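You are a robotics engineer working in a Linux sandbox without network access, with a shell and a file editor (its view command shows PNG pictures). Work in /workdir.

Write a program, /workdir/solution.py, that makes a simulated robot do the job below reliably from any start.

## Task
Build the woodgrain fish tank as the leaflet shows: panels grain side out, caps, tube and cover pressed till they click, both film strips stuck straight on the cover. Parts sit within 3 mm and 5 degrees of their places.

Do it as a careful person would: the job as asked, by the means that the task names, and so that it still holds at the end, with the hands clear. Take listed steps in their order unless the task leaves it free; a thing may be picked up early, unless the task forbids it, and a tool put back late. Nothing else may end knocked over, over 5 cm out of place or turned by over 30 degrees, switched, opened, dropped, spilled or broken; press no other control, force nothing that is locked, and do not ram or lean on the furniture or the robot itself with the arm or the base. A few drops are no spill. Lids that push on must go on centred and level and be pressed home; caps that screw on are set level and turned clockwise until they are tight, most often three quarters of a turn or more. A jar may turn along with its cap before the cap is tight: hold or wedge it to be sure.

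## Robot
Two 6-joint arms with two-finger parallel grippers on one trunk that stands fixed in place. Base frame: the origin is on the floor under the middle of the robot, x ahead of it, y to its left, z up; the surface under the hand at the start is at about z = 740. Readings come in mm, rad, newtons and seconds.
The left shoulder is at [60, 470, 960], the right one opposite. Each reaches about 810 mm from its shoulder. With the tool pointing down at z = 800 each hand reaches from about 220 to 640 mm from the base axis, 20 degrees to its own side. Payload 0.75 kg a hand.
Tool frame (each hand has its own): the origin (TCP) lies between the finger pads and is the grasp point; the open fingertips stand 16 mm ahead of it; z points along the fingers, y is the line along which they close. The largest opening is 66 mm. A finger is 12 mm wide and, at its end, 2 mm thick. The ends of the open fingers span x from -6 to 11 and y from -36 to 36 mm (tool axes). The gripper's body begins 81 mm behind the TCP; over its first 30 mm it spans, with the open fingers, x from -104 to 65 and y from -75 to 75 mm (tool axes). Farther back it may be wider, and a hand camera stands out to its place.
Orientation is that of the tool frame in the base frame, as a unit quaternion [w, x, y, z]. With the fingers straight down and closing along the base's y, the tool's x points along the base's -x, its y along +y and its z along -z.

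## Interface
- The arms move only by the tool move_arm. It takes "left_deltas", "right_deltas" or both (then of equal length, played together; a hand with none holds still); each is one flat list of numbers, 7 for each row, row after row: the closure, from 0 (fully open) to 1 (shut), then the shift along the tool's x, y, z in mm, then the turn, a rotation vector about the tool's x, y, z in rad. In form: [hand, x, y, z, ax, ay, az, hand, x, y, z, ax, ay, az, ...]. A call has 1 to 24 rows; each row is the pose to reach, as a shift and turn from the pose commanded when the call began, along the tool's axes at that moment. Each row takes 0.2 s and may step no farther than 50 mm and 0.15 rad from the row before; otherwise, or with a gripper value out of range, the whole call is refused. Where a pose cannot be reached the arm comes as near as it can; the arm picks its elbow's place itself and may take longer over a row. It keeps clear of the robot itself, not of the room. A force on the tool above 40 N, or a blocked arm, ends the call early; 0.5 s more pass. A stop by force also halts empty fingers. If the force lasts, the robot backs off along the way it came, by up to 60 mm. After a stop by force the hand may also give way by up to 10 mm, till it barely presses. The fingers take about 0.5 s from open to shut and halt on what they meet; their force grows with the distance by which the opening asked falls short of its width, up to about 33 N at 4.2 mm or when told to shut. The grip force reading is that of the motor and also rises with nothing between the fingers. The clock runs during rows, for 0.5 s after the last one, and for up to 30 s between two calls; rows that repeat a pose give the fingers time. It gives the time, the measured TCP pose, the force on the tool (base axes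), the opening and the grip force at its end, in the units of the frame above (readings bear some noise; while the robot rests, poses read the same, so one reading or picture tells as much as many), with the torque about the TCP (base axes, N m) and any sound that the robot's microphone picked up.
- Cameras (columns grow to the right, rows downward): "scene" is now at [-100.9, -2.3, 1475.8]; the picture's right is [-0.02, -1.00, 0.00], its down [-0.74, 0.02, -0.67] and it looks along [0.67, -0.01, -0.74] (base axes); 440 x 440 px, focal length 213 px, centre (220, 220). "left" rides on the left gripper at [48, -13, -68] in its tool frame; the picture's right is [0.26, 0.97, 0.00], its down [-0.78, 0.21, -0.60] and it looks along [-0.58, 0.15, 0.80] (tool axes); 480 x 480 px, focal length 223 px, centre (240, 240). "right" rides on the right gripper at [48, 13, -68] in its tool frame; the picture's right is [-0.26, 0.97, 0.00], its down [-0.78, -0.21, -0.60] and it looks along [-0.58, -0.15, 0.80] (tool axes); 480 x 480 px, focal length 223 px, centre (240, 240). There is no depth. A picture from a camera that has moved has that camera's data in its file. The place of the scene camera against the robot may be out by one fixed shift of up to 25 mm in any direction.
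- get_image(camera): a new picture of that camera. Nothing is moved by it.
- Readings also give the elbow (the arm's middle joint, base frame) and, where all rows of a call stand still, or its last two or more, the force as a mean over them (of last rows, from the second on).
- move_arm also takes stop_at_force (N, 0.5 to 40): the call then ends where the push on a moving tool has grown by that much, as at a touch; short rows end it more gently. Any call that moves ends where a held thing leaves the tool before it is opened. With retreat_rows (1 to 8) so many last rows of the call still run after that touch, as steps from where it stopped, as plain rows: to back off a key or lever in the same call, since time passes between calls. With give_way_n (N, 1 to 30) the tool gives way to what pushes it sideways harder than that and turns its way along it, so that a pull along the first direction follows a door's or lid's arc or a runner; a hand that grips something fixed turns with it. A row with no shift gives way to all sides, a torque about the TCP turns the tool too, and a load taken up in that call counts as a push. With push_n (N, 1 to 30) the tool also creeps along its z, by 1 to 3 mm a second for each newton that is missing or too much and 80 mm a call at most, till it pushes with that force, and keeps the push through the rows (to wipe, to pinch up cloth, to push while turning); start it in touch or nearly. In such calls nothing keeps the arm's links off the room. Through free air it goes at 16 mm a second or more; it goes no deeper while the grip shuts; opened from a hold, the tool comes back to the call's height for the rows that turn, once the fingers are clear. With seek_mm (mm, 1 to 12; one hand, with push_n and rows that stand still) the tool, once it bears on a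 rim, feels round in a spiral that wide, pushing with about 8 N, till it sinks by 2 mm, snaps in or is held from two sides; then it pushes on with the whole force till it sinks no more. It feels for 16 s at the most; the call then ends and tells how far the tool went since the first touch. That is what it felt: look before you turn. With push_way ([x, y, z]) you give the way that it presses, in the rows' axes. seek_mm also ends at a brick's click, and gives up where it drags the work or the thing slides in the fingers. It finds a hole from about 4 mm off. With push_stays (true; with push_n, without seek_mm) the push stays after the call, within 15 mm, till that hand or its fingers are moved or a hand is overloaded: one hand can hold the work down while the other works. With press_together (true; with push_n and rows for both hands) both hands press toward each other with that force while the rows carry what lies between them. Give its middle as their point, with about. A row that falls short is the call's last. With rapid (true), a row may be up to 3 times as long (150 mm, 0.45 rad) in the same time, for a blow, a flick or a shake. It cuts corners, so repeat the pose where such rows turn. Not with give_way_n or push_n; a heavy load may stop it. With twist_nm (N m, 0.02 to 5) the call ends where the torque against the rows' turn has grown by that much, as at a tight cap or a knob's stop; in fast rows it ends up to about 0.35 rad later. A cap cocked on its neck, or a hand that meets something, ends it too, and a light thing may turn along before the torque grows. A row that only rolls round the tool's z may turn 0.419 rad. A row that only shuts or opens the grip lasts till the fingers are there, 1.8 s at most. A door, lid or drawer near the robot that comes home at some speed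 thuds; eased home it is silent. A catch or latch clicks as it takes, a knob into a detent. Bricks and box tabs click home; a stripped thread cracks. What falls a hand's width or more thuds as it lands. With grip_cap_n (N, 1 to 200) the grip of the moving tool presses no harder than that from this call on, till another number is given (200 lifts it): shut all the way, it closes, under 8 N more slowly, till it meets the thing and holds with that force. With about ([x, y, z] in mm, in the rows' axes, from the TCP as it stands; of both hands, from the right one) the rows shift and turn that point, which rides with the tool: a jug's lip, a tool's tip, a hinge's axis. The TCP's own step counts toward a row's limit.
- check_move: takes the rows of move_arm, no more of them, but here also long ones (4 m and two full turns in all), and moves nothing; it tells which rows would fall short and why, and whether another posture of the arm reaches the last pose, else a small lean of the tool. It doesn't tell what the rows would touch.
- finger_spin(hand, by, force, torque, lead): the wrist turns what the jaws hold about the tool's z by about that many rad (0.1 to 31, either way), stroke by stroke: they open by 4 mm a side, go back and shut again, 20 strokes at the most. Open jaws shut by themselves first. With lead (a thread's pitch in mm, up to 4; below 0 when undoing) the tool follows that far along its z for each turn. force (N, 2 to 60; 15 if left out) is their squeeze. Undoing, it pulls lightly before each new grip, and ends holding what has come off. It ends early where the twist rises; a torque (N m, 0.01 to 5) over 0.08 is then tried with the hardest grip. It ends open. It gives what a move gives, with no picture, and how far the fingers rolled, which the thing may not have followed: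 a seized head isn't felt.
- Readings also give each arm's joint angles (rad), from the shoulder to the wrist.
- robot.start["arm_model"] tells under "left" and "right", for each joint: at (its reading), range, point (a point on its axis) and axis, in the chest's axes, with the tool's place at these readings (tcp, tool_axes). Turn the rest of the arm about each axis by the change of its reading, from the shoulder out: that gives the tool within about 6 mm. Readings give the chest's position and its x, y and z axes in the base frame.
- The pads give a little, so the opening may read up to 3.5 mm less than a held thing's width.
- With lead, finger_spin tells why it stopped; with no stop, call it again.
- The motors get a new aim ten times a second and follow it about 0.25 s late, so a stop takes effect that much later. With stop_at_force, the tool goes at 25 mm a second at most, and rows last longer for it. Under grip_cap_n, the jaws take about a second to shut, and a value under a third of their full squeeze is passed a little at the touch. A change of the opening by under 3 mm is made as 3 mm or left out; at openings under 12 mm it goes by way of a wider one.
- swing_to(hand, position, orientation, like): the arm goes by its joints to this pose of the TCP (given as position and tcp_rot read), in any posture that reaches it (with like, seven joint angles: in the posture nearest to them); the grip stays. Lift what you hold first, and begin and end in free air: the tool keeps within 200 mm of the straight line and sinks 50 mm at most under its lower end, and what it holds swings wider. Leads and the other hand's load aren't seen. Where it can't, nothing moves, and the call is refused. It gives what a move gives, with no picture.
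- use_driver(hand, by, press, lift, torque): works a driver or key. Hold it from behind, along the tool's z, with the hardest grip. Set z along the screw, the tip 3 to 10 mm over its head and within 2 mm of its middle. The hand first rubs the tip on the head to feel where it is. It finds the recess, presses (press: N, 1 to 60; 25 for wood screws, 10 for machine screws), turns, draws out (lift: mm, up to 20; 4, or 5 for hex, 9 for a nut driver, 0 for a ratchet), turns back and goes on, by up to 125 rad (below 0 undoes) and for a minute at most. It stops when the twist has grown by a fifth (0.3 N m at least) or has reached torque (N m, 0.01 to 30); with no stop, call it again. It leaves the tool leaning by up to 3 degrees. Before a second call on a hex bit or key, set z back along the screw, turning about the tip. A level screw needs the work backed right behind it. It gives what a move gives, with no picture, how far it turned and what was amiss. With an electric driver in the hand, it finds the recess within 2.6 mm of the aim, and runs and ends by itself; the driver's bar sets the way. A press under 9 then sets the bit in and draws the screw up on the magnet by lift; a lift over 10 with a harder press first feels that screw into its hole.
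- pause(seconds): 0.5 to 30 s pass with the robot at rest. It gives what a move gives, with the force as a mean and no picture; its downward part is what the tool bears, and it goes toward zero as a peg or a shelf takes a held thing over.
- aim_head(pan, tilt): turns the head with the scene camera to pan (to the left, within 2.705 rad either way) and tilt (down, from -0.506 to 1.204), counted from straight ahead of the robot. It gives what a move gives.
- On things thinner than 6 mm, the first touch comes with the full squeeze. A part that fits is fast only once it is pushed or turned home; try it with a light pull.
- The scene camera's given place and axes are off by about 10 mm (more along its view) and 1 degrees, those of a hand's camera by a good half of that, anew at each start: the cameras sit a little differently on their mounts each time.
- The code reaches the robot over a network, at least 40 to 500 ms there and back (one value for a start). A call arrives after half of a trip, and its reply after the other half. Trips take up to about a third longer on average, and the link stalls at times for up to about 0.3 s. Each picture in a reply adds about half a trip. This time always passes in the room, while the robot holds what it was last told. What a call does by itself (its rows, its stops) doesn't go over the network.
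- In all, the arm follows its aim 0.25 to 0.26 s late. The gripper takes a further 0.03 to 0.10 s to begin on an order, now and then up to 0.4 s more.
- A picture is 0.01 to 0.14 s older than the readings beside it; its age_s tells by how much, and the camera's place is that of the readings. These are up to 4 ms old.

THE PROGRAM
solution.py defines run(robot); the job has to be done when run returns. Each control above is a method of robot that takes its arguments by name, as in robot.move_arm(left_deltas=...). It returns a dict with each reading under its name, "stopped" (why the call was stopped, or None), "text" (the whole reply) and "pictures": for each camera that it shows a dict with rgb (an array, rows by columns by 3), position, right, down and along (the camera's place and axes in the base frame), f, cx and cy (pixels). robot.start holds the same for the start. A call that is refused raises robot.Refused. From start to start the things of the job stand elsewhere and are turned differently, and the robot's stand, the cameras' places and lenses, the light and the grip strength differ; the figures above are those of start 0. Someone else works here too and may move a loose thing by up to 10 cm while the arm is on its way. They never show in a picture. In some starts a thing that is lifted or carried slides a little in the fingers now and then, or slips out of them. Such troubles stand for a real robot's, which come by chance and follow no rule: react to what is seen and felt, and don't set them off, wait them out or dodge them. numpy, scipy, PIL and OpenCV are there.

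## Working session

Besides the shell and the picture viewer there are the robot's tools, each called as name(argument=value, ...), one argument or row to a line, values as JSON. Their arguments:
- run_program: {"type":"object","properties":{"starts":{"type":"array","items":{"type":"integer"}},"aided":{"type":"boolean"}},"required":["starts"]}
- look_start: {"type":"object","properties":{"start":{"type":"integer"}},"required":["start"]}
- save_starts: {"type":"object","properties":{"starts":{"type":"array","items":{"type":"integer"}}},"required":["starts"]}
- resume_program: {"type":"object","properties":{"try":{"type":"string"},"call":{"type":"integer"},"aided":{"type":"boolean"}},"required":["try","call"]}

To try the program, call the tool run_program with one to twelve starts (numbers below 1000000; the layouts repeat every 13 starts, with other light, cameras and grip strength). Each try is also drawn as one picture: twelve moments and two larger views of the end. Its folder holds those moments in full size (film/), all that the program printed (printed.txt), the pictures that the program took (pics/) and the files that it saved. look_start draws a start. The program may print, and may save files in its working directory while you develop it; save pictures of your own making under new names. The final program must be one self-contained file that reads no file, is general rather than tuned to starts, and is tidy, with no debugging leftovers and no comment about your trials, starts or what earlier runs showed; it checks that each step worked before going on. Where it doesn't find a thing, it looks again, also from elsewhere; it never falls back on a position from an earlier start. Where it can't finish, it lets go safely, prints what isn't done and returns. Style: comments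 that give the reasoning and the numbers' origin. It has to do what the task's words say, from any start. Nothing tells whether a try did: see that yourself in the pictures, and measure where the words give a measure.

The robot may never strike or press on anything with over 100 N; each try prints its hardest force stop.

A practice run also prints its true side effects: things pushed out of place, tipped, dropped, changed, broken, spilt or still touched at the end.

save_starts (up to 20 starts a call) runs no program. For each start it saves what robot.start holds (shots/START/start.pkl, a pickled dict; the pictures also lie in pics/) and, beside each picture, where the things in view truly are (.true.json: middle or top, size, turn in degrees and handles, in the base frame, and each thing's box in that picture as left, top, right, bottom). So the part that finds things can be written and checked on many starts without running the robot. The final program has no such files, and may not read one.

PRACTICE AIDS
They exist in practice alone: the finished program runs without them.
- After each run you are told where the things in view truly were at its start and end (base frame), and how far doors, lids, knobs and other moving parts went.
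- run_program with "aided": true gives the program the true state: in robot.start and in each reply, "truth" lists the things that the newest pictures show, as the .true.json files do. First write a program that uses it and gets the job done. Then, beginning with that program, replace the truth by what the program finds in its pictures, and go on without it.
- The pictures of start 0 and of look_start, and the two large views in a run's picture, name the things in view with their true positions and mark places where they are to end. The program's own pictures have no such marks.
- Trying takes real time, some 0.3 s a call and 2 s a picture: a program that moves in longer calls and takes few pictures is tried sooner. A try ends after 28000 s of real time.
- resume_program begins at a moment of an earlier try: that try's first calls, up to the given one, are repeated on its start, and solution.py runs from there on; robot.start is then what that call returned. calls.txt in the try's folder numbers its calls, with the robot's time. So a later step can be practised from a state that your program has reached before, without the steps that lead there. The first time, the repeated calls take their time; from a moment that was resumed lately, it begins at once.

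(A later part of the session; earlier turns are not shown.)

View /workdir/runs/058_start235/film.png

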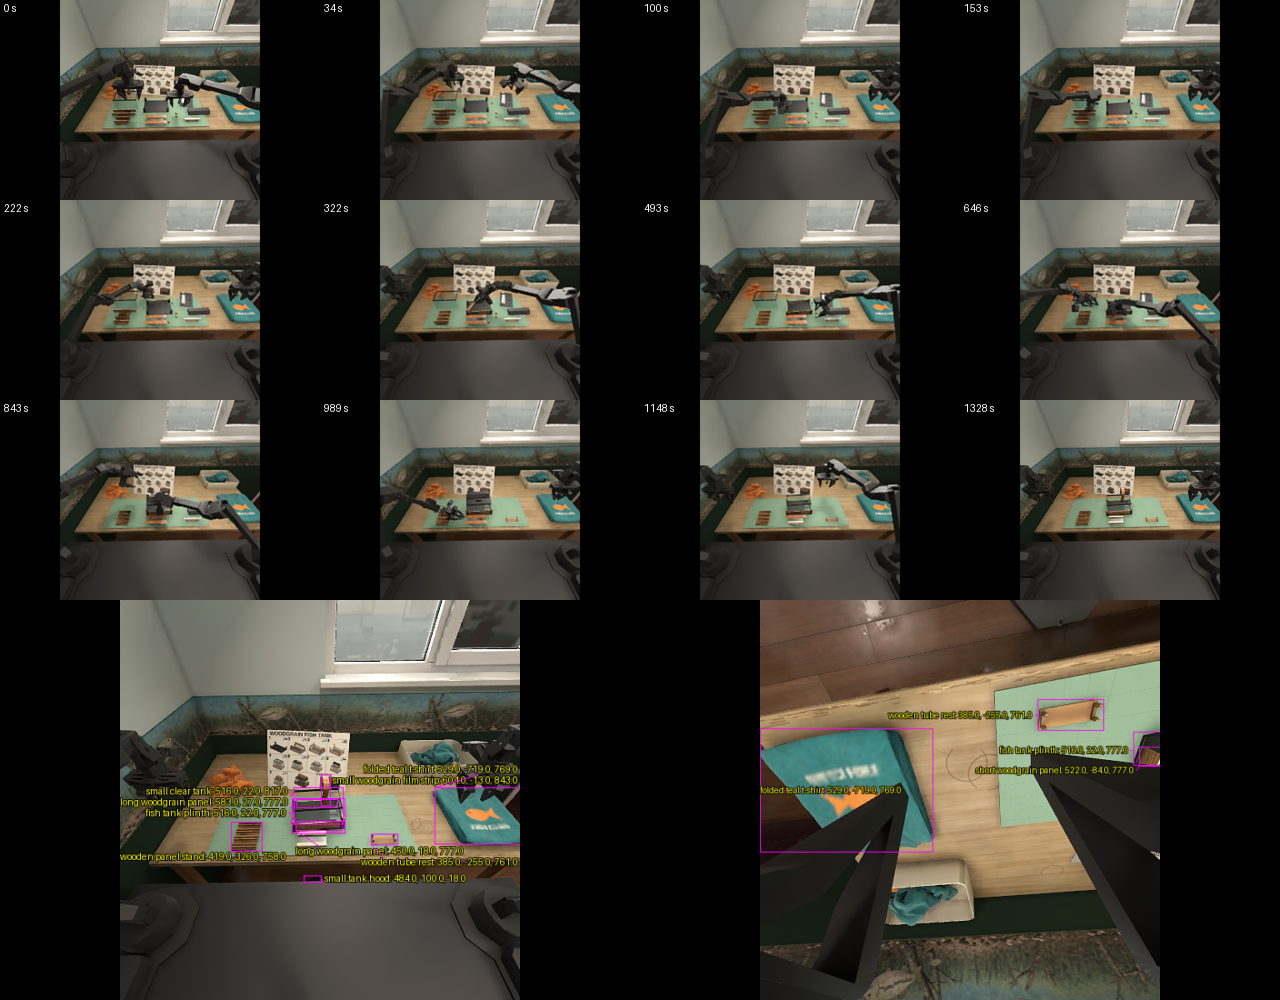

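```bash
cd /workdir && ls runs/058_start235/pics | grep png | awk -F_ '$1>=440' | tr '\n' ' '; echo; awk '$1>=400 && $1<=470' runs/058_start235/calls.txt | cut -c1-60 | paste - - - ; cat dev/pv.py
```

```text
441_left.png 443_right.png 444_left.png 446_left.png 454_left.png 457_left.png 461_left.png 466_right.png 473_right.png 476_right.png 479_left.png 481_right.png 482_left.png 485_left.png 491_left.png 495_right.png 500_right.png 502_right.png 505_left.png 507_right.png 508_left.png 510_left.png 518_left.png 530_left.png 537_left.png 538_right.png 540_left.png 541_right.png 565_left.png 566_right.png 579_left.png 580_right.png 585_scene.png 588_left.png 590_left.png 594_right.png 596_right.png 599_left.png 601_left.png 603_left.png 605_left.png 608_right.png 610_right.png 613_right.png 615_right.png 620_left.png 621_right.png 625_left.png 626_right.png 648_left.png 649_right.png 654_left.png 655_right.png 657_left.png 658_right.png 662_left.png 663_right.png 668_left.png 669_right.png 701_left.png 702_right.png 703_left.png 704_right.png 707_left.png 708_right.png 709_left.png 710_right.png 711_left.png 712_right.png 713_left.png 714_right.png 715_left.png 716_right.png 717_left.png 718_right.png 
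400 826.2 s get_image	401 829.7 s move_arm	402 831.0 s move_arm
403 834.2 s move_arm	404 835.5 s move_arm	405 838.8 s move_arm
406 840.1 s move_arm	407 841.4 s move_arm	408 841.5 s get_image
409 843.1 s move_arm	410 843.2 s get_image	411 844.8 s move_arm
412 846.5 s move_arm	413 848.5 s move_arm	414 848.6 s get_image
415 853.9 s move_arm	416 859.5 s move_arm	417 864.7 s move_arm
418 866.4 s move_arm	419 866.6 s get_image	420 868.4 s move_arm
421 871.3 s move_arm	422 872.8 s move_arm	423 874.2 s move_arm
424 875.9 s move_arm	425 878.6 s move_arm	426 878.7 s get_image
427 884.5 s move_arm	428 885.7 s move_arm	429 885.9 s get_image
430 890.4 s move_arm	431 890.5 s get_image	432 893.0 s move_arm
433 893.1 s get_image	434 893.6 s get_image	435 899.4 s move_arm
436 900.6 s move_arm	437 900.8 s get_image	438 902.7 s move_arm
439 904.0 s move_arm	440 905.2 s move_arm	441 907.8 s move_arm
442 909.8 s move_arm	443 909.9 s get_image	444 913.5 s move_arm
445 917.6 s move_arm	446 919.3 s move_arm	447 919.4 s get_image
448 921.7 s move_arm	449 923.3 s move_arm	450 925.0 s move_arm
451 927.1 s move_arm	452 927.2 s get_image	453 932.9 s move_arm
454 933.0 s get_image	455 937.8 s move_arm	456 937.9 s get_image
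457 939.9 s move_arm	458 940.0 s get_image	459 940.5 s get_image
460 943.5 s move_arm	461 943.6 s get_image	462 947.2 s move_arm
463 948.5 s move_arm	464 951.7 s move_arm	465 953.1 s move_arm
466 956.3 s move_arm	467 957.6 s move_arm	468 958.9 s move_arm
469 959.1 s get_image	470 960.7 s move_arm	
# pv.py run cols size n n n...: montage of a try's saved pictures
import sys,glob,cv2,numpy as np
run,cols,size=sys.argv[1],int(sys.argv[2]),int(sys.argv[3]); ims=[]
for n in sys.argv[4:]:
    for f in sorted(glob.glob(f'/workdir/runs/{run}/pics/{int(n):03d}_*.png')):
        im=cv2.resize(cv2.imread(f),(size,size),interpolation=cv2.INTER_AREA); cv2.putText(im,f.split('/')[-1][:-4],(4,16),0,.55,(0,0,255),2); ims.append(im)
ims+=[0*ims[0]]*(-len(ims)%cols)
cv2.imwrite('/workdir/v/a.png',np.vstack([np.hstack(ims[i:i+cols]) for i in range(0,len(ims),cols)]))
```

```bash
cd /workdir && python3 dev/pv.py 058_start235 4 360 540 541 565 566 579 580 585 588 620 621 648 649 654 655 668 669
```

```text
(no output)
```

View /workdir/v/a.png

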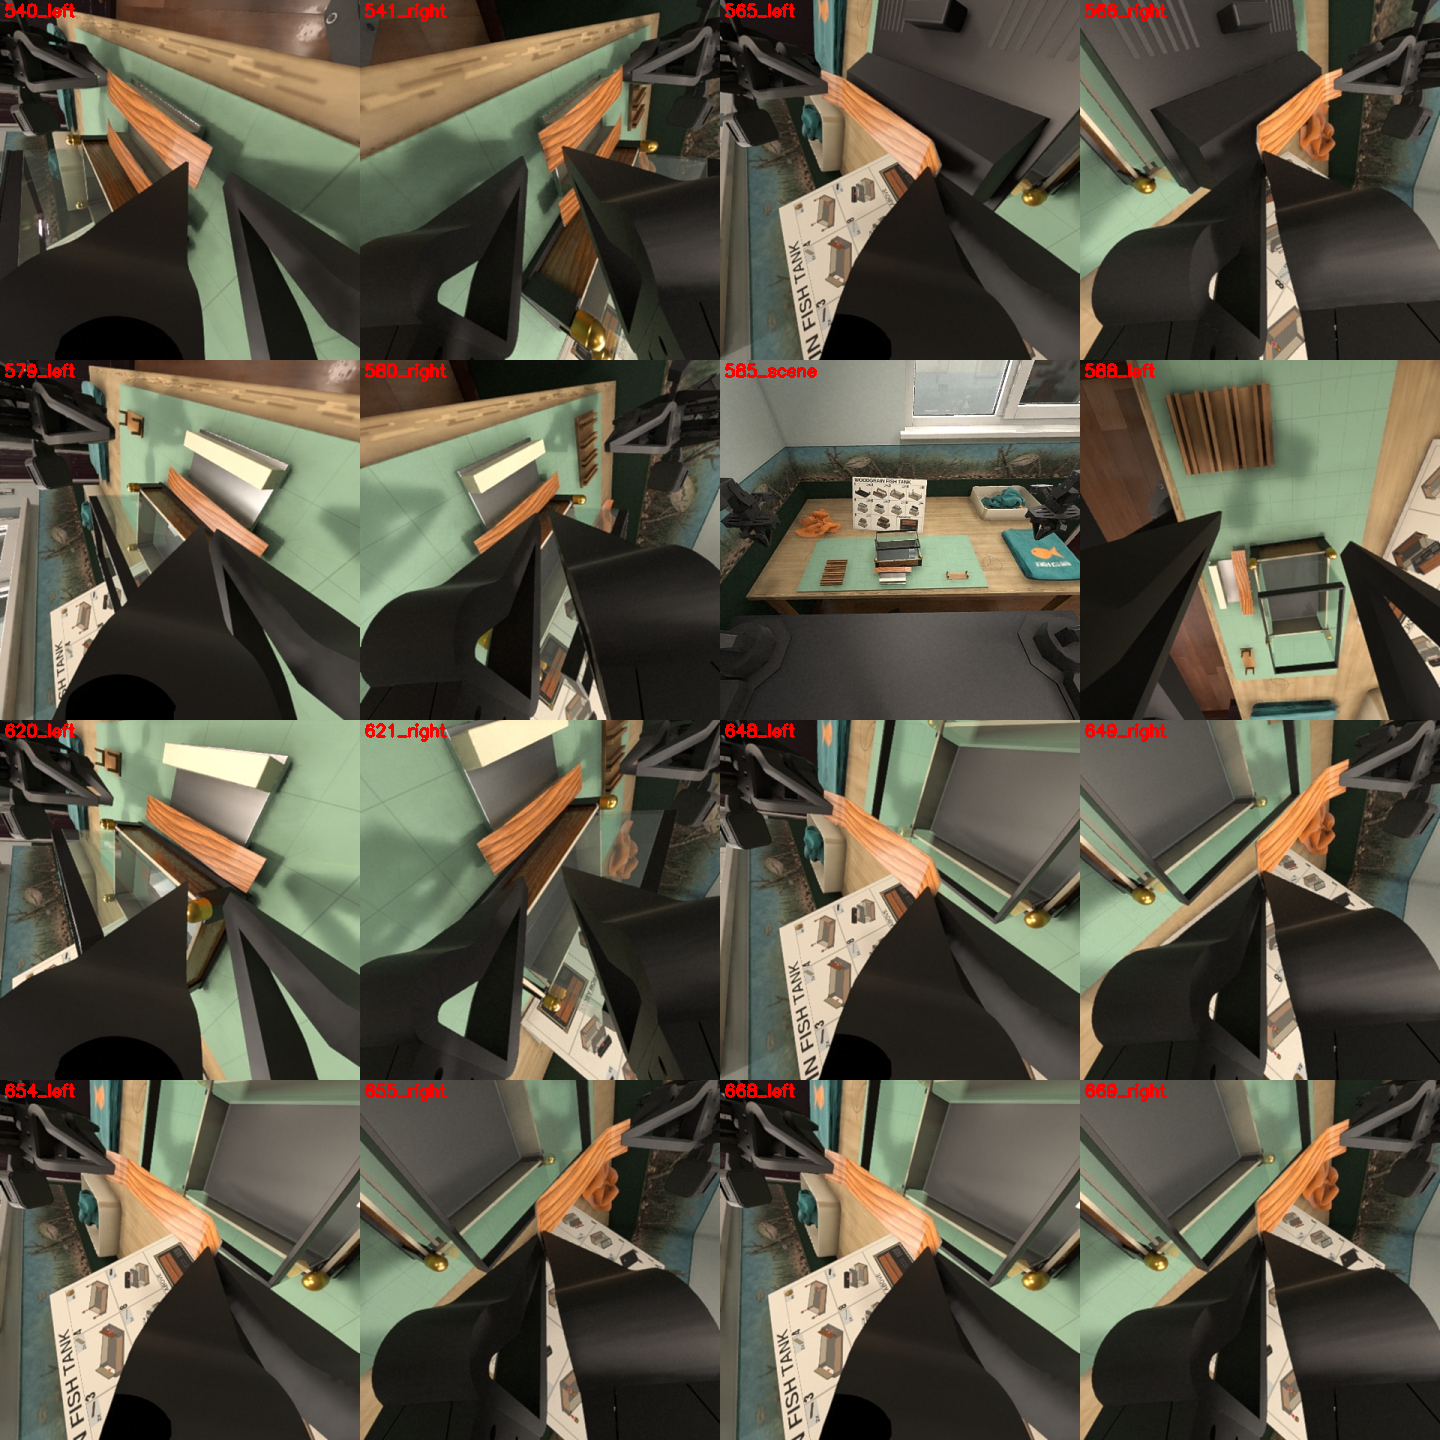

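```bash
cd /workdir && cp solution.py bak/final_058.py && stat -c '%y %n' runs/058_start23*/solution.py runs/058_start23*/calls.txt bak/final_058.py src/75_film.py runs/057_start222/solution.py runs/057_start222/calls.txt runs/057_start233/calls.txt; cat > solution.py <<'E'
def run(robot):
    print(robot.start["text"])
    for camera in ("left", "right", "scene"):
        reply = robot.get_image(camera=camera)
        for thing in reply.get("truth") or []:
            if any(word in thing["name"] for word in ("hood", "cover", "strip")):
                print(camera, {k: v for k, v in thing.items() if k in ("name", "centre", "yaw", "tilt", "size")})
E
```

```text
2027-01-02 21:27:42.178291731 +0000 runs/058_start234/solution.py
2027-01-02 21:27:37.864653426 +0000 runs/058_start235/solution.py
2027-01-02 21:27:40.719142177 +0000 runs/058_start236/solution.py
1970-01-01 00:00:00.000000000 +0000 runs/058_start234/calls.txt
1970-01-01 00:00:00.000000000 +0000 runs/058_start235/calls.txt
1970-01-01 00:00:00.000000000 +0000 runs/058_start236/calls.txt
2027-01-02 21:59:32.423532054 +0000 bak/final_058.py
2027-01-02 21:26:50.969564454 +0000 src/75_film.py
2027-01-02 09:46:51.351214697 +0000 runs/057_start222/solution.py
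1970-01-01 00:00:00.000000000 +0000 runs/057_start222/calls.txt
1970-01-01 00:00:00.000000000 +0000 runs/057_start233/calls.txt
```

resume_program(
  try="058_start235",
  call=519,
  aided=true,
)

```text
start 235: the program ran to its end; ended at 1054 s after 3 calls; force stops 1, the hardest at 40 N; side effects: aq film0 is still touched; picture: runs/059_start235/film.png
truly, at the start (base frame, mm): fish tank plinth middle [548.0, 47.0, 777.0], turned -89.0 degrees; long woodgrain panel middle [440.0, 326.0, 777.0], turned -89.0 degrees; long woodgrain panel middle [478.0, 326.0, 777.0], turned -89.0 degrees; short woodgrain panel middle [364.0, 325.0, 777.0], turned -89.0 degrees; short woodgrain panel middle [402.0, 326.0, 777.0], turned -89.0 degrees; small clear tank middle [582.0, 317.0, 809.0], turned -89.0 degrees; small tank hood middle [630.0, -256.0, 764.0], turned -10.0 degrees; small woodgrain film strip middle [358.0, 45.0, 772.0], turned -89.0 degrees; small woodgrain film strip middle [413.0, 46.0, 772.0], turned -89.0 degrees; corner cap middle [366.0, -59.0, 758.0], turned -95.0 degrees; corner cap middle [419.0, -128.0, 758.0], turned 9.0 degrees; corner cap middle [455.0, -133.0, 758.0], turned -104.0 degrees; corner cap middle [580.0, -110.0, 758.0], turned 71.0 degrees; lamp tube middle [386.0, -255.0, 768.0], turned -89.0 degrees; light cover middle [467.0, -334.0, 764.0], turned -88.0 degrees; waxed film block middle [385.0, 45.0, 761.0], turned -89.0 degrees
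truly, at the end (base frame, mm): fish tank plinth middle [516.0, 23.0, 777.0], turned -86.0 degrees; long woodgrain panel middle [582.0, 27.0, 777.0], turned 94.0 degrees; long woodgrain panel middle [449.0, 18.0, 777.0], turned -86.0 degrees; short woodgrain panel middle [509.0, 129.0, 777.0], turned -176.0 degrees; short woodgrain panel middle [522.0, -84.0, 777.0], turned 4.0 degrees; small clear tank middle [516.0, 22.0, 817.0], turned -86.0 degrees; small tank hood middle [517.0, 21.0, 888.0], turned -86.0 degrees; small woodgrain film strip middle [559.0, 26.0, 919.0], turned -86.0 degrees; small woodgrain film strip middle [413.0, 47.0, 772.0], turned -90.0 degrees; corner cap middle [576.0, 134.0, 807.0], turned -46.0 degrees; corner cap middle [590.0, -80.0, 807.0], turned -59.0 degrees; light cover middle [547.0, 23.0, 896.0], turned -86.0 degrees; green project board middle [493.0, 47.0, 744.0], turned -89.0 degrees; waxed film block middle [385.0, 47.0, 761.0], turned -90.0 degrees; woodgrain fish tank leaflet middle [812.0, 72.0, 873.0], turned -97.0 degrees; wooden panel stand middle [419.0, 326.0, 758.0], turned -89.0 degrees
rot: [-0.014, -0.046, 0.878, -0.477]
left_force: [-1.8, -0.5, 2.2]
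left_ft_torque: [-0.03, -0.05, 0.18]
left_width: 0.2
left_gripper_force: 18.8
left_joint angles: [0.365, 0.737, 0.0, 1.182, 1.091, 1.066, -0.024]
left_elbow: [290.1, 382.9, 1142.0]
right_position: [570.1, -66.0, 932.9]
right_tcp_rot: [-0.032, -0.017, 0.876, 0.482]
right_force: [-0.5, -0.3, -0.3]
right_ft_torque: [-0.01, 0.0, -0.08]
right_width: 0.4
right_gripper_force: 16.3
right_joint angles: [0.422, 0.949, 0.0, 0.777, 1.025, 1.204, 0.093]
right_elbow: [314.0, -355.9, 1086.0]
left joints allow a turn about the tool's z of: [2.967, -2.967]
right joints allow a turn about the tool's z of: [2.967, -3.142]
chest position: [0.1, 0.1, 959.9]
chest axes: [[1.0, 0.0, 0.0001], [0.0, 1.0, 0.0], [-0.0001, 0.0, 1.0]]
head pan, tilt: [-0.024, 0.782]
stops so far: 1, the hardest at 40 N
stopped in row 6 (right hand): the force on the tool passed its limit at 40 N (the readings are from after the stop); the commanded pose is now the measured one
left {'name': 'small tank hood', 'centre': [517.0, 21.0, 888.0], 'size': [204.0, 124.0, 31.0], 'yaw': -86.0, 'tilt': 0}
left {'name': 'small woodgrain film strip', 'centre': [559.0, 26.0, 919.0], 'size': [176.0, 27.0, 1.0], 'yaw': -86.0, 'tilt': 1}
left {'name': 'small woodgrain film strip', 'centre': [413.0, 47.0, 772.0], 'size': [176.0, 27.0, 1.0], 'yaw': -90.0, 'tilt': 0}
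left {'name': 'light cover', 'centre': [547.0, 23.0, 896.0], 'size': [190.0, 56.0, 30.0], 'yaw': -86.0, 'tilt': 0}
right {'name': 'small tank hood', 'centre': [517.0, 21.0, 888.0], 'size': [204.0, 124.0, 31.0], 'yaw': -86.0, 'tilt': 0}
right {'name': 'small woodgrain film strip', 'centre': [559.0, 26.0, 919.0], 'size': [176.0, 27.0, 1.0], 'yaw': -86.0, 'tilt': 0}
right {'name': 'small woodgrain film strip', 'centre': [413.0, 47.0, 772.0], 'size': [176.0, 27.0, 1.0], 'yaw': -90.0, 'tilt': 0}
right {'name': 'light cover', 'centre': [547.0, 23.0, 896.0], 'size': [190.0, 56.0, 30.0], 'yaw': -86.0, 'tilt': 0}
scene {'name': 'small tank hood', 'centre': [517.0, 21.0, 888.0], 'size': [204.0, 124.0, 31.0], 'yaw': -86.0, 'tilt': 0}
scene {'name': 'small woodgrain film strip', 'centre': [559.0, 26.0, 919.0], 'size': [176.0, 27.0, 1.0], 'yaw': -86.0, 'tilt': 0}
scene {'name': 'small woodgrain film strip', 'centre': [413.0, 47.0, 772.0], 'size': [176.0, 27.0, 1.0], 'yaw': -90.0, 'tilt': 0}
scene {'name': 'light cover', 'centre': [547.0, 23.0, 896.0], 'size': [190.0, 56.0, 30.0], 'yaw': -86.0, 'tilt': 0}
```

```bash
cd /workdir && cp bak/final_058.py solution.py; ls runs/059_start235/pics | tail; cat runs/059_start235/printed.txt | head -8; python3 - <<'E'
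import glob,cv2,numpy as np
fs=sorted(glob.glob('/workdir/runs/059_start235/pics/*.png'))
fs=[f for f in fs if 'scene' not in f][-2:]
print(fs)
cv2.imwrite('/workdir/v/a.png',np.hstack([cv2.resize(cv2.imread(f),(760,760),interpolation=cv2.INTER_CUBIC) for f in fs]))
E
```

```text
572_left.json
572_left.png
573_right.json
573_right.png
574_scene.json
574_scene.png
clock: 1053.5
left_position: [557.0, 114.5, 931.3]
left_tcp_rot: [-0.014, -0.046, 0.878, -0.477]
left_force: [-1.8, -0.5, 2.2]
left_ft_torque: [-0.03, -0.05, 0.18]
left_width: 0.2
left_gripper_force: 18.8
left_joint angles: [0.365, 0.737, 0.0, 1.182, 1.091, 1.066, -0.024]
['/workdir/runs/059_start235/pics/572_left.png', '/workdir/runs/059_start235/pics/573_right.png']
```

View /workdir/v/a.png

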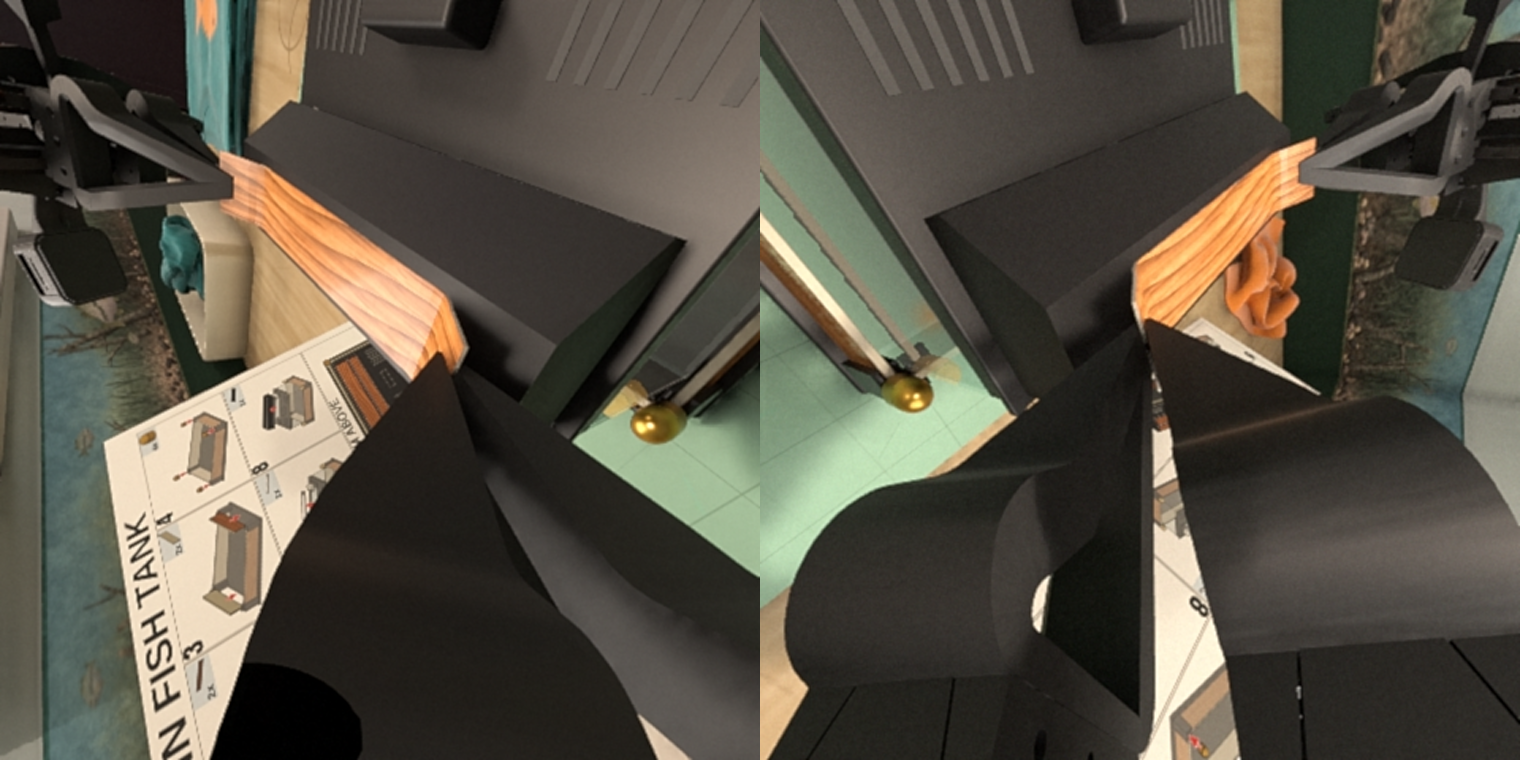

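```bash
cd /workdir && cat > solution.py <<'E'
import numpy as np
from scipy.spatial.transform import Rotation
def run(robot):
    reply = robot.start
    def move(step, n):
        rows = {}
        for side in ("left", "right"):
            R = Rotation.from_quat(np.roll(reply[side + "_tcp_rot"], -1)).as_matrix()
            rows[side + "_deltas"] = [float(v) for i in range(n + 2) for v in (1, *R.T @ np.array(step) * min(1, (i + 1) / n), 0, 0, 0)]
        return robot.move_arm(**rows)
    for step in [(0, 0, 0)] + [(0, 0, 10)] * 5 + [(-25, 0, 0)] * 3:
        reply = move(step, 3)
        truth = robot.get_image(camera="left")["truth"]
        print(step, *(reply[k] for k in ("left_position", "left_force", "right_position", "right_force", "left_width", "right_width", "stopped")))
        print("    ", [(t["name"][-5:], t["centre"], t["tilt"]) for t in truth if any(w in t["name"] for w in ("hood", "cover", "strip"))])
E
```

```text
(no output)
```

resume_program(
  try="058_start235",
  call=519,
  aided=true,
)

```text
start 235: the program ran to its end; ended at 1071 s after 18 calls; force stops 1, the hardest at 40 N; side effects: aq film0 is still touched; picture: runs/060_start235/film.png
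truly, at the start (base frame, mm): fish tank plinth middle [548.0, 47.0, 777.0], turned -89.0 degrees; long woodgrain panel middle [440.0, 326.0, 777.0], turned -89.0 degrees; long woodgrain panel middle [478.0, 326.0, 777.0], turned -89.0 degrees; short woodgrain panel middle [364.0, 325.0, 777.0], turned -89.0 degrees; short woodgrain panel middle [402.0, 326.0, 777.0], turned -89.0 degrees; small clear tank middle [582.0, 317.0, 809.0], turned -89.0 degrees; small tank hood middle [630.0, -256.0, 764.0], turned -10.0 degrees; small woodgrain film strip middle [358.0, 45.0, 772.0], turned -89.0 degrees; small woodgrain film strip middle [413.0, 46.0, 772.0], turned -89.0 degrees; corner cap middle [366.0, -59.0, 758.0], turned -95.0 degrees; corner cap middle [419.0, -128.0, 758.0], turned 9.0 degrees; corner cap middle [455.0, -133.0, 758.0], turned -104.0 degrees; corner cap middle [580.0, -110.0, 758.0], turned 71.0 degrees; lamp tube middle [386.0, -255.0, 768.0], turned -89.0 degrees; light cover middle [467.0, -334.0, 764.0], turned -88.0 degrees; waxed film block middle [385.0, 45.0, 761.0], turned -89.0 degrees
truly, at the end (base frame, mm): fish tank plinth middle [516.0, 23.0, 777.0], turned -86.0 degrees; long woodgrain panel middle [582.0, 27.0, 777.0], turned 94.0 degrees; long woodgrain panel middle [449.0, 18.0, 777.0], turned -86.0 degrees; short woodgrain panel middle [509.0, 129.0, 777.0], turned -176.0 degrees; short woodgrain panel middle [522.0, -84.0, 777.0], turned 4.0 degrees; small clear tank middle [515.0, 22.0, 817.0], turned -86.0 degrees; small tank hood middle [439.0, 23.0, 912.0], turned -86.0 degrees; small woodgrain film strip middle [481.0, 27.0, 947.0], turned -86.0 degrees; small woodgrain film strip middle [413.0, 47.0, 772.0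], turned -90.0 degrees; corner cap middle [442.0, 126.0, 807.0], turned -17.0 degrees; corner cap middle [455.0, -89.0, 807.0], turned 114.0 degrees; light cover middle [469.0, 25.0, 920.0], turned -86.0 degrees; green project board middle [493.0, 47.0, 744.0], turned -89.0 degrees; waxed film block middle [385.0, 47.0, 761.0], turned -90.0 degrees; wooden panel stand middle [419.0, 326.0, 758.0], turned -89.0 degrees; wooden tube rest middle [385.0, -255.0, 761.0], turned -89.0 degrees
(0, 0, 0) [557.0, 114.5, 931.5] [-0.9, -0.5, 1.2] [570.1, -65.9, 932.9] [-0.7, -0.5, -0.8] 0.2 0.4 None
     [(' hood', [517.0, 21.0, 888.0], 0), ('strip', [559.0, 26.0, 919.0], 0), ('strip', [413.0, 47.0, 772.0], 0), ('cover', [547.0, 23.0, 896.0], 0)]
(0, 0, 10) [556.5, 115.4, 931.9] [-1.7, 0.3, -1.5] [569.2, -65.1, 935.4] [-3.2, -1.9, -1.7] 0.2 0.4 None
     [(' hood', [516.0, 22.0, 888.0], 1), ('strip', [558.0, 27.0, 920.0], 1), ('strip', [413.0, 47.0, 772.0], 0), ('cover', [546.0, 24.0, 896.0], 1)]
(0, 0, 10) [555.7, 115.7, 933.7] [-1.6, -1.5, -2.9] [568.3, -63.8, 940.2] [-2.7, -0.3, -2.0] 0.2 0.4 None
     [(' hood', [515.0, 23.0, 889.0], 1), ('strip', [558.0, 28.0, 923.0], 1), ('strip', [413.0, 47.0, 772.0], 0), ('cover', [545.0, 25.0, 897.0], 1)]
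(0, 0, 10) [555.3, 114.5, 940.0] [0.9, -1.9, -4.6] [567.3, -64.0, 943.7] [-0.3, 1.3, -3.2] 0.2 0.4 None
     [(' hood', [514.0, 22.0, 891.0], 2), ('strip', [557.0, 27.0, 925.0], 2), ('strip', [413.0, 47.0, 772.0], 0), ('cover', [545.0, 24.0, 899.0], 2)]
(0, 0, 10) [554.2, 113.9, 948.4] [-0.5, -1.6, -3.1] [566.5, -63.5, 949.3] [0.1, 2.3, -3.6] 0.2 0.4 None
     [(' hood', [513.0, 23.0, 896.0], 4), ('strip', [556.0, 27.0, 931.0], 4), ('strip', [413.0, 47.0, 772.0], 0), ('cover', [543.0, 25.0, 904.0], 4)]
(0, 0, 10) [553.7, 113.9, 958.2] [-0.2, -2.0, -3.9] [566.2, -63.5, 958.7] [0.2, 2.7, -3.9] 0.2 0.4 None
     [(' hood', [513.0, 24.0, 905.0], 5), ('strip', [556.0, 27.0, 940.0], 5), ('strip', [413.0, 47.0, 772.0], 0), ('cover', [543.0, 25.0, 913.0], 5)]
(-25, 0, 0) [529.7, 114.1, 964.1] [7.4, -5.4, -1.2] [542.3, -63.6, 963.5] [8.0, 6.9, -1.9] 0.2 0.4 None
     [(' hood', [489.0, 24.0, 911.0], 4), ('strip', [532.0, 27.0, 946.0], 4), ('strip', [413.0, 47.0, 772.0], 0), ('cover', [519.0, 25.0, 919.0], 4)]
(-25, 0, 0) [504.7, 112.9, 965.5] [6.4, -4.9, -1.8] [517.2, -64.2, 965.3] [8.0, 6.3, -1.7] 0.2 0.4 None
     [(' hood', [463.0, 23.0, 912.0], 4), ('strip', [506.0, 26.0, 947.0], 4), ('strip', [413.0, 47.0, 772.0], 0), ('cover', [494.0, 24.0, 920.0], 4)]
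(-25, 0, 0) [480.2, 113.5, 965.0] [6.1, -5.2, -2.5] [492.4, -63.1, 967.0] [7.1, 5.6, -1.6] 0.2 0.4 None
     [(' hood', [439.0, 23.0, 912.0], 3), ('strip', [481.0, 27.0, 947.0], 3), ('strip', [413.0, 47.0, 772.0], 0), ('cover', [469.0, 25.0, 920.0], 3)]
```

```bash
cd /workdir && cp bak/final_058.py solution.py; grep -E "move \(0, [0-9.np()float]*.*, (-1|2.5|4.5|7|10)\)|see_strip|dab" runs/047_start191/dbg.txt | cut -c1-230 | head -30; grep -n "def persist" -A32 src/*.py | cut -d- -f2- | cut -c1-170; grep -n "def recover" -A26 src/6*.py src/70*.py | cut -c1-170
```

```text
[476] move (0, np.float64(1.6686539031294139), 10) [-1.1 -0.1 11.4  0.4 -0.1 -0. ] [-2.1 -0.3  0.2] [-2.1  0.7  0. ] [(513, 41, 930, 1), (364, 44, 772, 0)] 2s
[478] see_strip 0.8305084745762712 [-2.1 -0.  14.2  0.1  2.9 -0.5] 3s
[479] move (0, np.float64(1.0323101638782455), 7) [-1.2 -0.5  6.2  1.2  0.2 -0.1] [ 0.  -1.7  0.5] [-0.5  0.7 -0.7] [(513, 40, 922, 1), (364, 44, 772, 0)] 3s
[480] move (0, np.float64(1.1332111554832927), 4.5) [-1.2 -0.5  3.9  0.6  0.1 -0.3] [ 0.  -0.9 -0.6] [-3.2 -0.6 -1.1] [(514, 41, 921, 0), (364, 44, 772, 0)] 2s
[481] move (0, np.float64(1.2717414877657234), 2.5) [-1.6 -0.6  2.8  0.9  0.1 -0.2] [-0.8 -1.8 -0.9] [-1.9  0.8 -1.1] [(513, 40, 920, 0), (364, 44, 772, 0)] 2s
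[482] move (0, np.float64(1.3371495237439202), -1) [-0.8 -0.6  1.6  0.8  0.1 -0.1] [-3.2  0.2  0.9] [-2.9  0.7 -1.3] [(515, 41, 919, 0), (364, 44, 772, 0)] 4s
[484] see_strip 0.7346938775510206 [-0.1  0.   0.5  0.2  0.3  0.2] 3s
[487] dab film strip left
[502] dab film strip right
[516] see_strip 0.7808219178082192 [ 0.6 -1.  -0.  -0.1 -0.4  0.2] 
[549] move (0, np.float64(2.9442664015253026), 10) [ 0.2 -1.5 12.2  0.4 -0.1 -0.6] [-0.6 -2.9  0.2] [1.3 3.3 1. ] [(515, 40, 912, 0), (475, 40, 915, 46)] 2s
[551] see_strip 0.7821782178217822 [ 2.2 -0.9 12.   0.6 -2.1 -0.7] 3s
[552] move (0, np.float64(1.9629288042267095), 7) [-1.8 -1.4  8.4  0.2  0.1 -0.4] [ 0.3 -2.2  0.4] [-0.9  1.2 -0.2] [(515, 40, 912, 0), (476, 42, 908, 45)] 2s
[553] move (0, np.float64(1.9063164101734646), 4.5) [-2.6 -0.5  5.7  0.2  0.3 -0.3] [-0.2 -1.2 -1.3] [-1.3  0.2 -1.5] [(515, 40, 912, 0), (478, 43, 907, 45)] 
[554] move (0, np.float64(1.9942858307047155), 2.5) [-0.9  0.   3.8 -0.3  0.1 -0.3] [ 0.9 -1.5 -0.2] [ 0.6  2.5 -1.1] [(515, 40, 912, 0), (481, 44, 907, 45)] 
[555] move (0, np.float64(2.0794253823764106), -1) [ 0.4 -0.   1.5 -0.2 -0.  -0.3] [ 0.  -0.9  1.9] [1.3 2.6 0.1] [(516, 39, 912, 0), (483, 43, 906, 45)] 3s
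[557] see_strip 0.7647058823529411 [ 1.3  0.   0.2 -0.  -0.1 -0.3] 3s
[560] dab film strip left
[571] dab film strip left
[582] dab film strip right
[596] see_strip 0.0 [ 0. -0. -0.  0. -0. -0.] 4s
[597] dab film strip left
[609] dab film strip right
[623] see_strip 0.125 [ 5.   1.2  0.  -0.  -0.   0.2] 2s
[624] dab film strip left
[636] dab film strip left
[649] see_strip 0.0 [-0. -0. -0. -0. -0. -0.] 2s
[651] dab film strip left
[663] dab film strip right
[677] see_strip 0.028169014084507043 [-1.4 -1.7 -0.   0.   0.  -0.4] 2s
src/70_build.py:190:    def persist(self, step, *args):
191-        """Repeats a step till it says that it is done, mending troubles on the way."""
192-        troubles = []
193-        for _ in range(30):
194-            try:
195-                if step(*args):
196-                    return
197-            except (Trouble, self.robot.Refused, np.linalg.LinAlgError) as trouble:
198-                troubles.append(str(trouble))
199-                self.recover()
200-                require(troubles.count(troubles[-1]) < 6, troubles[-1])
201-        raise Trouble("it gets no farther")
202-
203-    def push(self, arm, force, pose=None, offsets=((0, 0),) * 3):
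204-        """Bears down at the present height, where the hand is or at offsets from a pose."""
205-        pose = arm.tool.pose if pose is None else pose
206-        drop = (apply(arm.tool.pose, TIP) - apply(pose, TIP))[2]
207-        self.rig.command({arm: [arm.pushing(shift(x, y, drop) @ pose, -force * EZ) for x, y in offsets]})
208-
209-    def ease(self, arm):
210-        """Takes the push off, but for a trace that keeps the arm from springing back up."""
211-        self.push(arm, 0.15)
212-
213-    def press(self, arm, most):
214-        """Pushes ever harder till something clicks or the fingers slip. It ends with a light
215-        push, as a click that came only while the next picture is taken would go unheard."""
216-        clicks, start = self.rig.clicks, arm.tool.pose
217-        for force in range(8, most + 1, 4):
218-            self.push(arm, force, start)
219-            if self.rig.clicks > clicks or np.linalg.norm(apply(arm.tool.pose, TIP) - apply(start, TIP)) > 3.5:
220-                break
221-        self.push(arm, 3)
222-
src/65_handle.py:146:    def recover(self):
src/65_handle.py-147-        """After a trouble: notes what has slipped out, and lifts the hands into free air."""
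src/65_handle.py-148-        for arm in self.rig.arms:
src/65_handle.py-149-            if arm.held and not arm.feels(arm.grasp):
src/65_handle.py-150-                part, arm.held = arm.held, None
src/65_handle.py-151-                part.hand_to(self.bench.board)
src/65_handle.py-152-                part.mark(False)
src/65_handle.py-153-                part.fallen = True
src/65_handle.py-154-                self.rig.grip({arm: arm.grasp.opening})
src/65_handle.py-155-            room, lifted = Room(standing(self.bench)), shift(z=55) @ arm.tool.pose
src/65_handle.py-156-            free = (room.admits_arm(arm, arm.tool.angles, arm.width, 25)
src/65_handle.py-157-                    and (not arm.held or room.admits(arm.held.pose, arm.held.skin, 10)))
src/65_handle.py-158-            if not free and np.isfinite(arm.strain(arm.solve(lifted))):
src/65_handle.py-159-                self.rig.follow({arm: arm.line(lifted)}, 50, free=False)
src/65_handle.py-160-        for arm in self.rig.arms:
src/65_handle.py-161-            if not arm.held:
src/65_handle.py-162-                with contextlib.suppress(Trouble):
src/65_handle.py-163-                    self.stand_aside(arm)
src/65_handle.py-164-
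src/65_handle.py-165-    def watch(self, arm, part, host, goal):
src/65_handle.py-166-        """Brings the other hand's camera to where it best sees the part go to its goal."""
src/65_handle.py-167-        other, focus = self.rig.other(arm), part.centre - 15 * EZ
src/65_handle.py-168-        limbs = Room(arm.pieces(arm.tool.angles, OPEN) + arm.pieces(arm.solve(goal @ inv(part.local)), OPEN))
src/65_handle.py-169-        # To keep clear of itself, the robot bends a hand's way aside when the other is within about 45 mm.
src/65_handle.py-170-        for gap in (50, 25):
src/65_handle.py-171-            clear = (q for q in viewpoints(other, self.room(other), focus, 300) if limbs.admits_arm(other, q, OPEN, gap))
src/65_handle.py-172-            options = list(itertools.islice(clear, 30))
```

```bash
cd /workdir && stat -c '%y %n' runs/058_start23*/printed.txt runs/058_start23*/film.png runs/057_start233/printed.txt; cat > solution.py <<'E'
import numpy as np
from scipy.spatial.transform import Rotation
def run(robot):
    reply = robot.start
    def move(side, step, n):
        R = Rotation.from_quat(np.roll(reply[side + "_tcp_rot"], -1)).as_matrix()
        return robot.move_arm(grip_cap_n=200, **{side + "_deltas": [float(v) for i in range(n + 2) for v in (1 - 6 / 66, *R.T @ np.array(step) * min(1, (i + 1) / n), 0, 0, 0)]})
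    for side, step, n in [("left", (0, 0, 0), 2), ("left", (-1.5, 25, 23), 9), ("right", (0, 0, 0), 2), ("right", (1.5, -25, 23), 9), ("left", (0, 30, 40), 4), ("right", (0, -30, 40), 4)]:
        reply = move(side, step, n)
        truth = robot.get_image(camera=side)["truth"]
        print(side, step, *(reply[k] for k in ("left_force", "right_force", "left_width", "right_width", "stopped")))
        print("    ", [(t["name"][-5:], t["centre"], t["tilt"]) for t in truth if any(w in t["name"] for w in ("hood", "cover", "strip"))])
E
```

```text
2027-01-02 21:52:19.029905515 +0000 runs/058_start234/printed.txt
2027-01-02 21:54:49.589911865 +0000 runs/058_start235/printed.txt
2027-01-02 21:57:47.777919381 +0000 runs/058_start236/printed.txt
1970-01-01 00:00:00.000000000 +0000 runs/058_start234/film.png
1970-01-01 00:00:00.000000000 +0000 runs/058_start235/film.png
1970-01-01 00:00:00.000000000 +0000 runs/058_start236/film.png
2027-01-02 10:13:59.380138258 +0000 runs/057_start233/printed.txt
```

resume_program(
  try="058_start235",
  call=519,
  aided=true,
)

```text
start 235: the program ran to its end; ended at 1068 s after 12 calls; force stops 1, the hardest at 40 N; side effects: none; picture: runs/061_start235/film.png
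truly, at the start (base frame, mm): fish tank plinth middle [548.0, 47.0, 777.0], turned -89.0 degrees; long woodgrain panel middle [440.0, 326.0, 777.0], turned -89.0 degrees; long woodgrain panel middle [478.0, 326.0, 777.0], turned -89.0 degrees; short woodgrain panel middle [364.0, 325.0, 777.0], turned -89.0 degrees; short woodgrain panel middle [402.0, 326.0, 777.0], turned -89.0 degrees; small clear tank middle [582.0, 317.0, 809.0], turned -89.0 degrees; small tank hood middle [630.0, -256.0, 764.0], turned -10.0 degrees; small woodgrain film strip middle [358.0, 45.0, 772.0], turned -89.0 degrees; small woodgrain film strip middle [413.0, 46.0, 772.0], turned -89.0 degrees; corner cap middle [366.0, -59.0, 758.0], turned -95.0 degrees; corner cap middle [419.0, -128.0, 758.0], turned 9.0 degrees; corner cap middle [455.0, -133.0, 758.0], turned -104.0 degrees; corner cap middle [580.0, -110.0, 758.0], turned 71.0 degrees; lamp tube middle [386.0, -255.0, 768.0], turned -89.0 degrees; light cover middle [467.0, -334.0, 764.0], turned -88.0 degrees; waxed film block middle [385.0, 45.0, 761.0], turned -89.0 degrees
truly, at the end (base frame, mm): fish tank plinth middle [516.0, 23.0, 777.0], turned -86.0 degrees; long woodgrain panel middle [582.0, 27.0, 777.0], turned 94.0 degrees; long woodgrain panel middle [450.0, 18.0, 777.0], turned -86.0 degrees; short woodgrain panel middle [509.0, 129.0, 777.0], turned -176.0 degrees; short woodgrain panel middle [522.0, -84.0, 777.0], turned 4.0 degrees; small clear tank middle [516.0, 22.0, 817.0], turned -86.0 degrees; small tank hood middle [517.0, 21.0, 887.0], turned -86.0 degrees; small woodgrain film strip middle [558.0, 26.0, 912.0], turned -86.0 degrees; small woodgrain film strip middle [413.0, 47.0, 772.0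], turned -90.0 degrees; corner cap middle [576.0, 134.0, 807.0], turned -46.0 degrees; corner cap middle [590.0, -80.0, 807.0], turned -59.0 degrees; corner cap middle [455.0, -89.0, 807.0], turned 115.0 degrees; light cover middle [547.0, 23.0, 896.0], turned -86.0 degrees; green project board middle [493.0, 47.0, 744.0], turned -89.0 degrees; waxed film block middle [385.0, 47.0, 761.0], turned -90.0 degrees; wooden panel stand middle [419.0, 326.0, 758.0], turned -89.0 degrees
left (0, 0, 0) [1.6, -0.9, -0.1] [-0.2, 0.1, 0.5] 6.5 0.4 None
     [(' hood', [517.0, 21.0, 888.0], 0), ('strip', [559.0, 27.0, 919.0], 0), ('strip', [413.0, 47.0, 772.0], 0), ('cover', [547.0, 24.0, 896.0], 0)]
left (-1.5, 25, 23) [6.4, -2.4, -0.7] [0.0, 0.0, -0.2] 6.5 0.4 None
     [(' hood', [517.0, 22.0, 888.0], 0), ('strip', [559.0, 28.0, 919.0], 0), ('strip', [413.0, 47.0, 772.0], 0), ('cover', [547.0, 24.0, 896.0], 0)]
right (0, 0, 0) [5.8, -3.6, -1.9] [-0.1, -1.3, 0.6] 6.5 6.7 None
     [(' hood', [517.0, 21.0, 887.0], 0), ('strip', [559.0, 27.0, 918.0], 0), ('strip', [413.0, 47.0, 772.0], 0), ('cover', [547.0, 23.0, 896.0], 0)]
right (1.5, -25, 23) [5.2, -1.5, -1.2] [8.7, 2.8, -0.8] 6.5 6.7 None
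     [(' hood', [517.0, 21.0, 887.0], 0), ('strip', [558.0, 26.0, 912.0], 0), ('strip', [413.0, 47.0, 772.0], 0), ('cover', [547.0, 23.0, 896.0], 0)]
left (0, 30, 40) [2.3, -1.0, -2.1] [6.9, 2.8, -1.7] 6.5 6.7 None
     [(' hood', [517.0, 21.0, 887.0], 0), ('strip', [558.0, 26.0, 912.0], 0), ('strip', [413.0, 47.0, 772.0], 0), ('cover', [547.0, 23.0, 896.0], 0)]
right (0, -30, 40) [2.2, -1.1, -3.0] [5.4, 2.5, -1.7] 6.5 6.7 None
     [(' hood', [517.0, 21.0, 887.0], 0), ('strip', [558.0, 26.0, 912.0], 0), ('strip', [413.0, 47.0, 772.0], 0), ('cover', [547.0, 23.0, 896.0], 0)]
```

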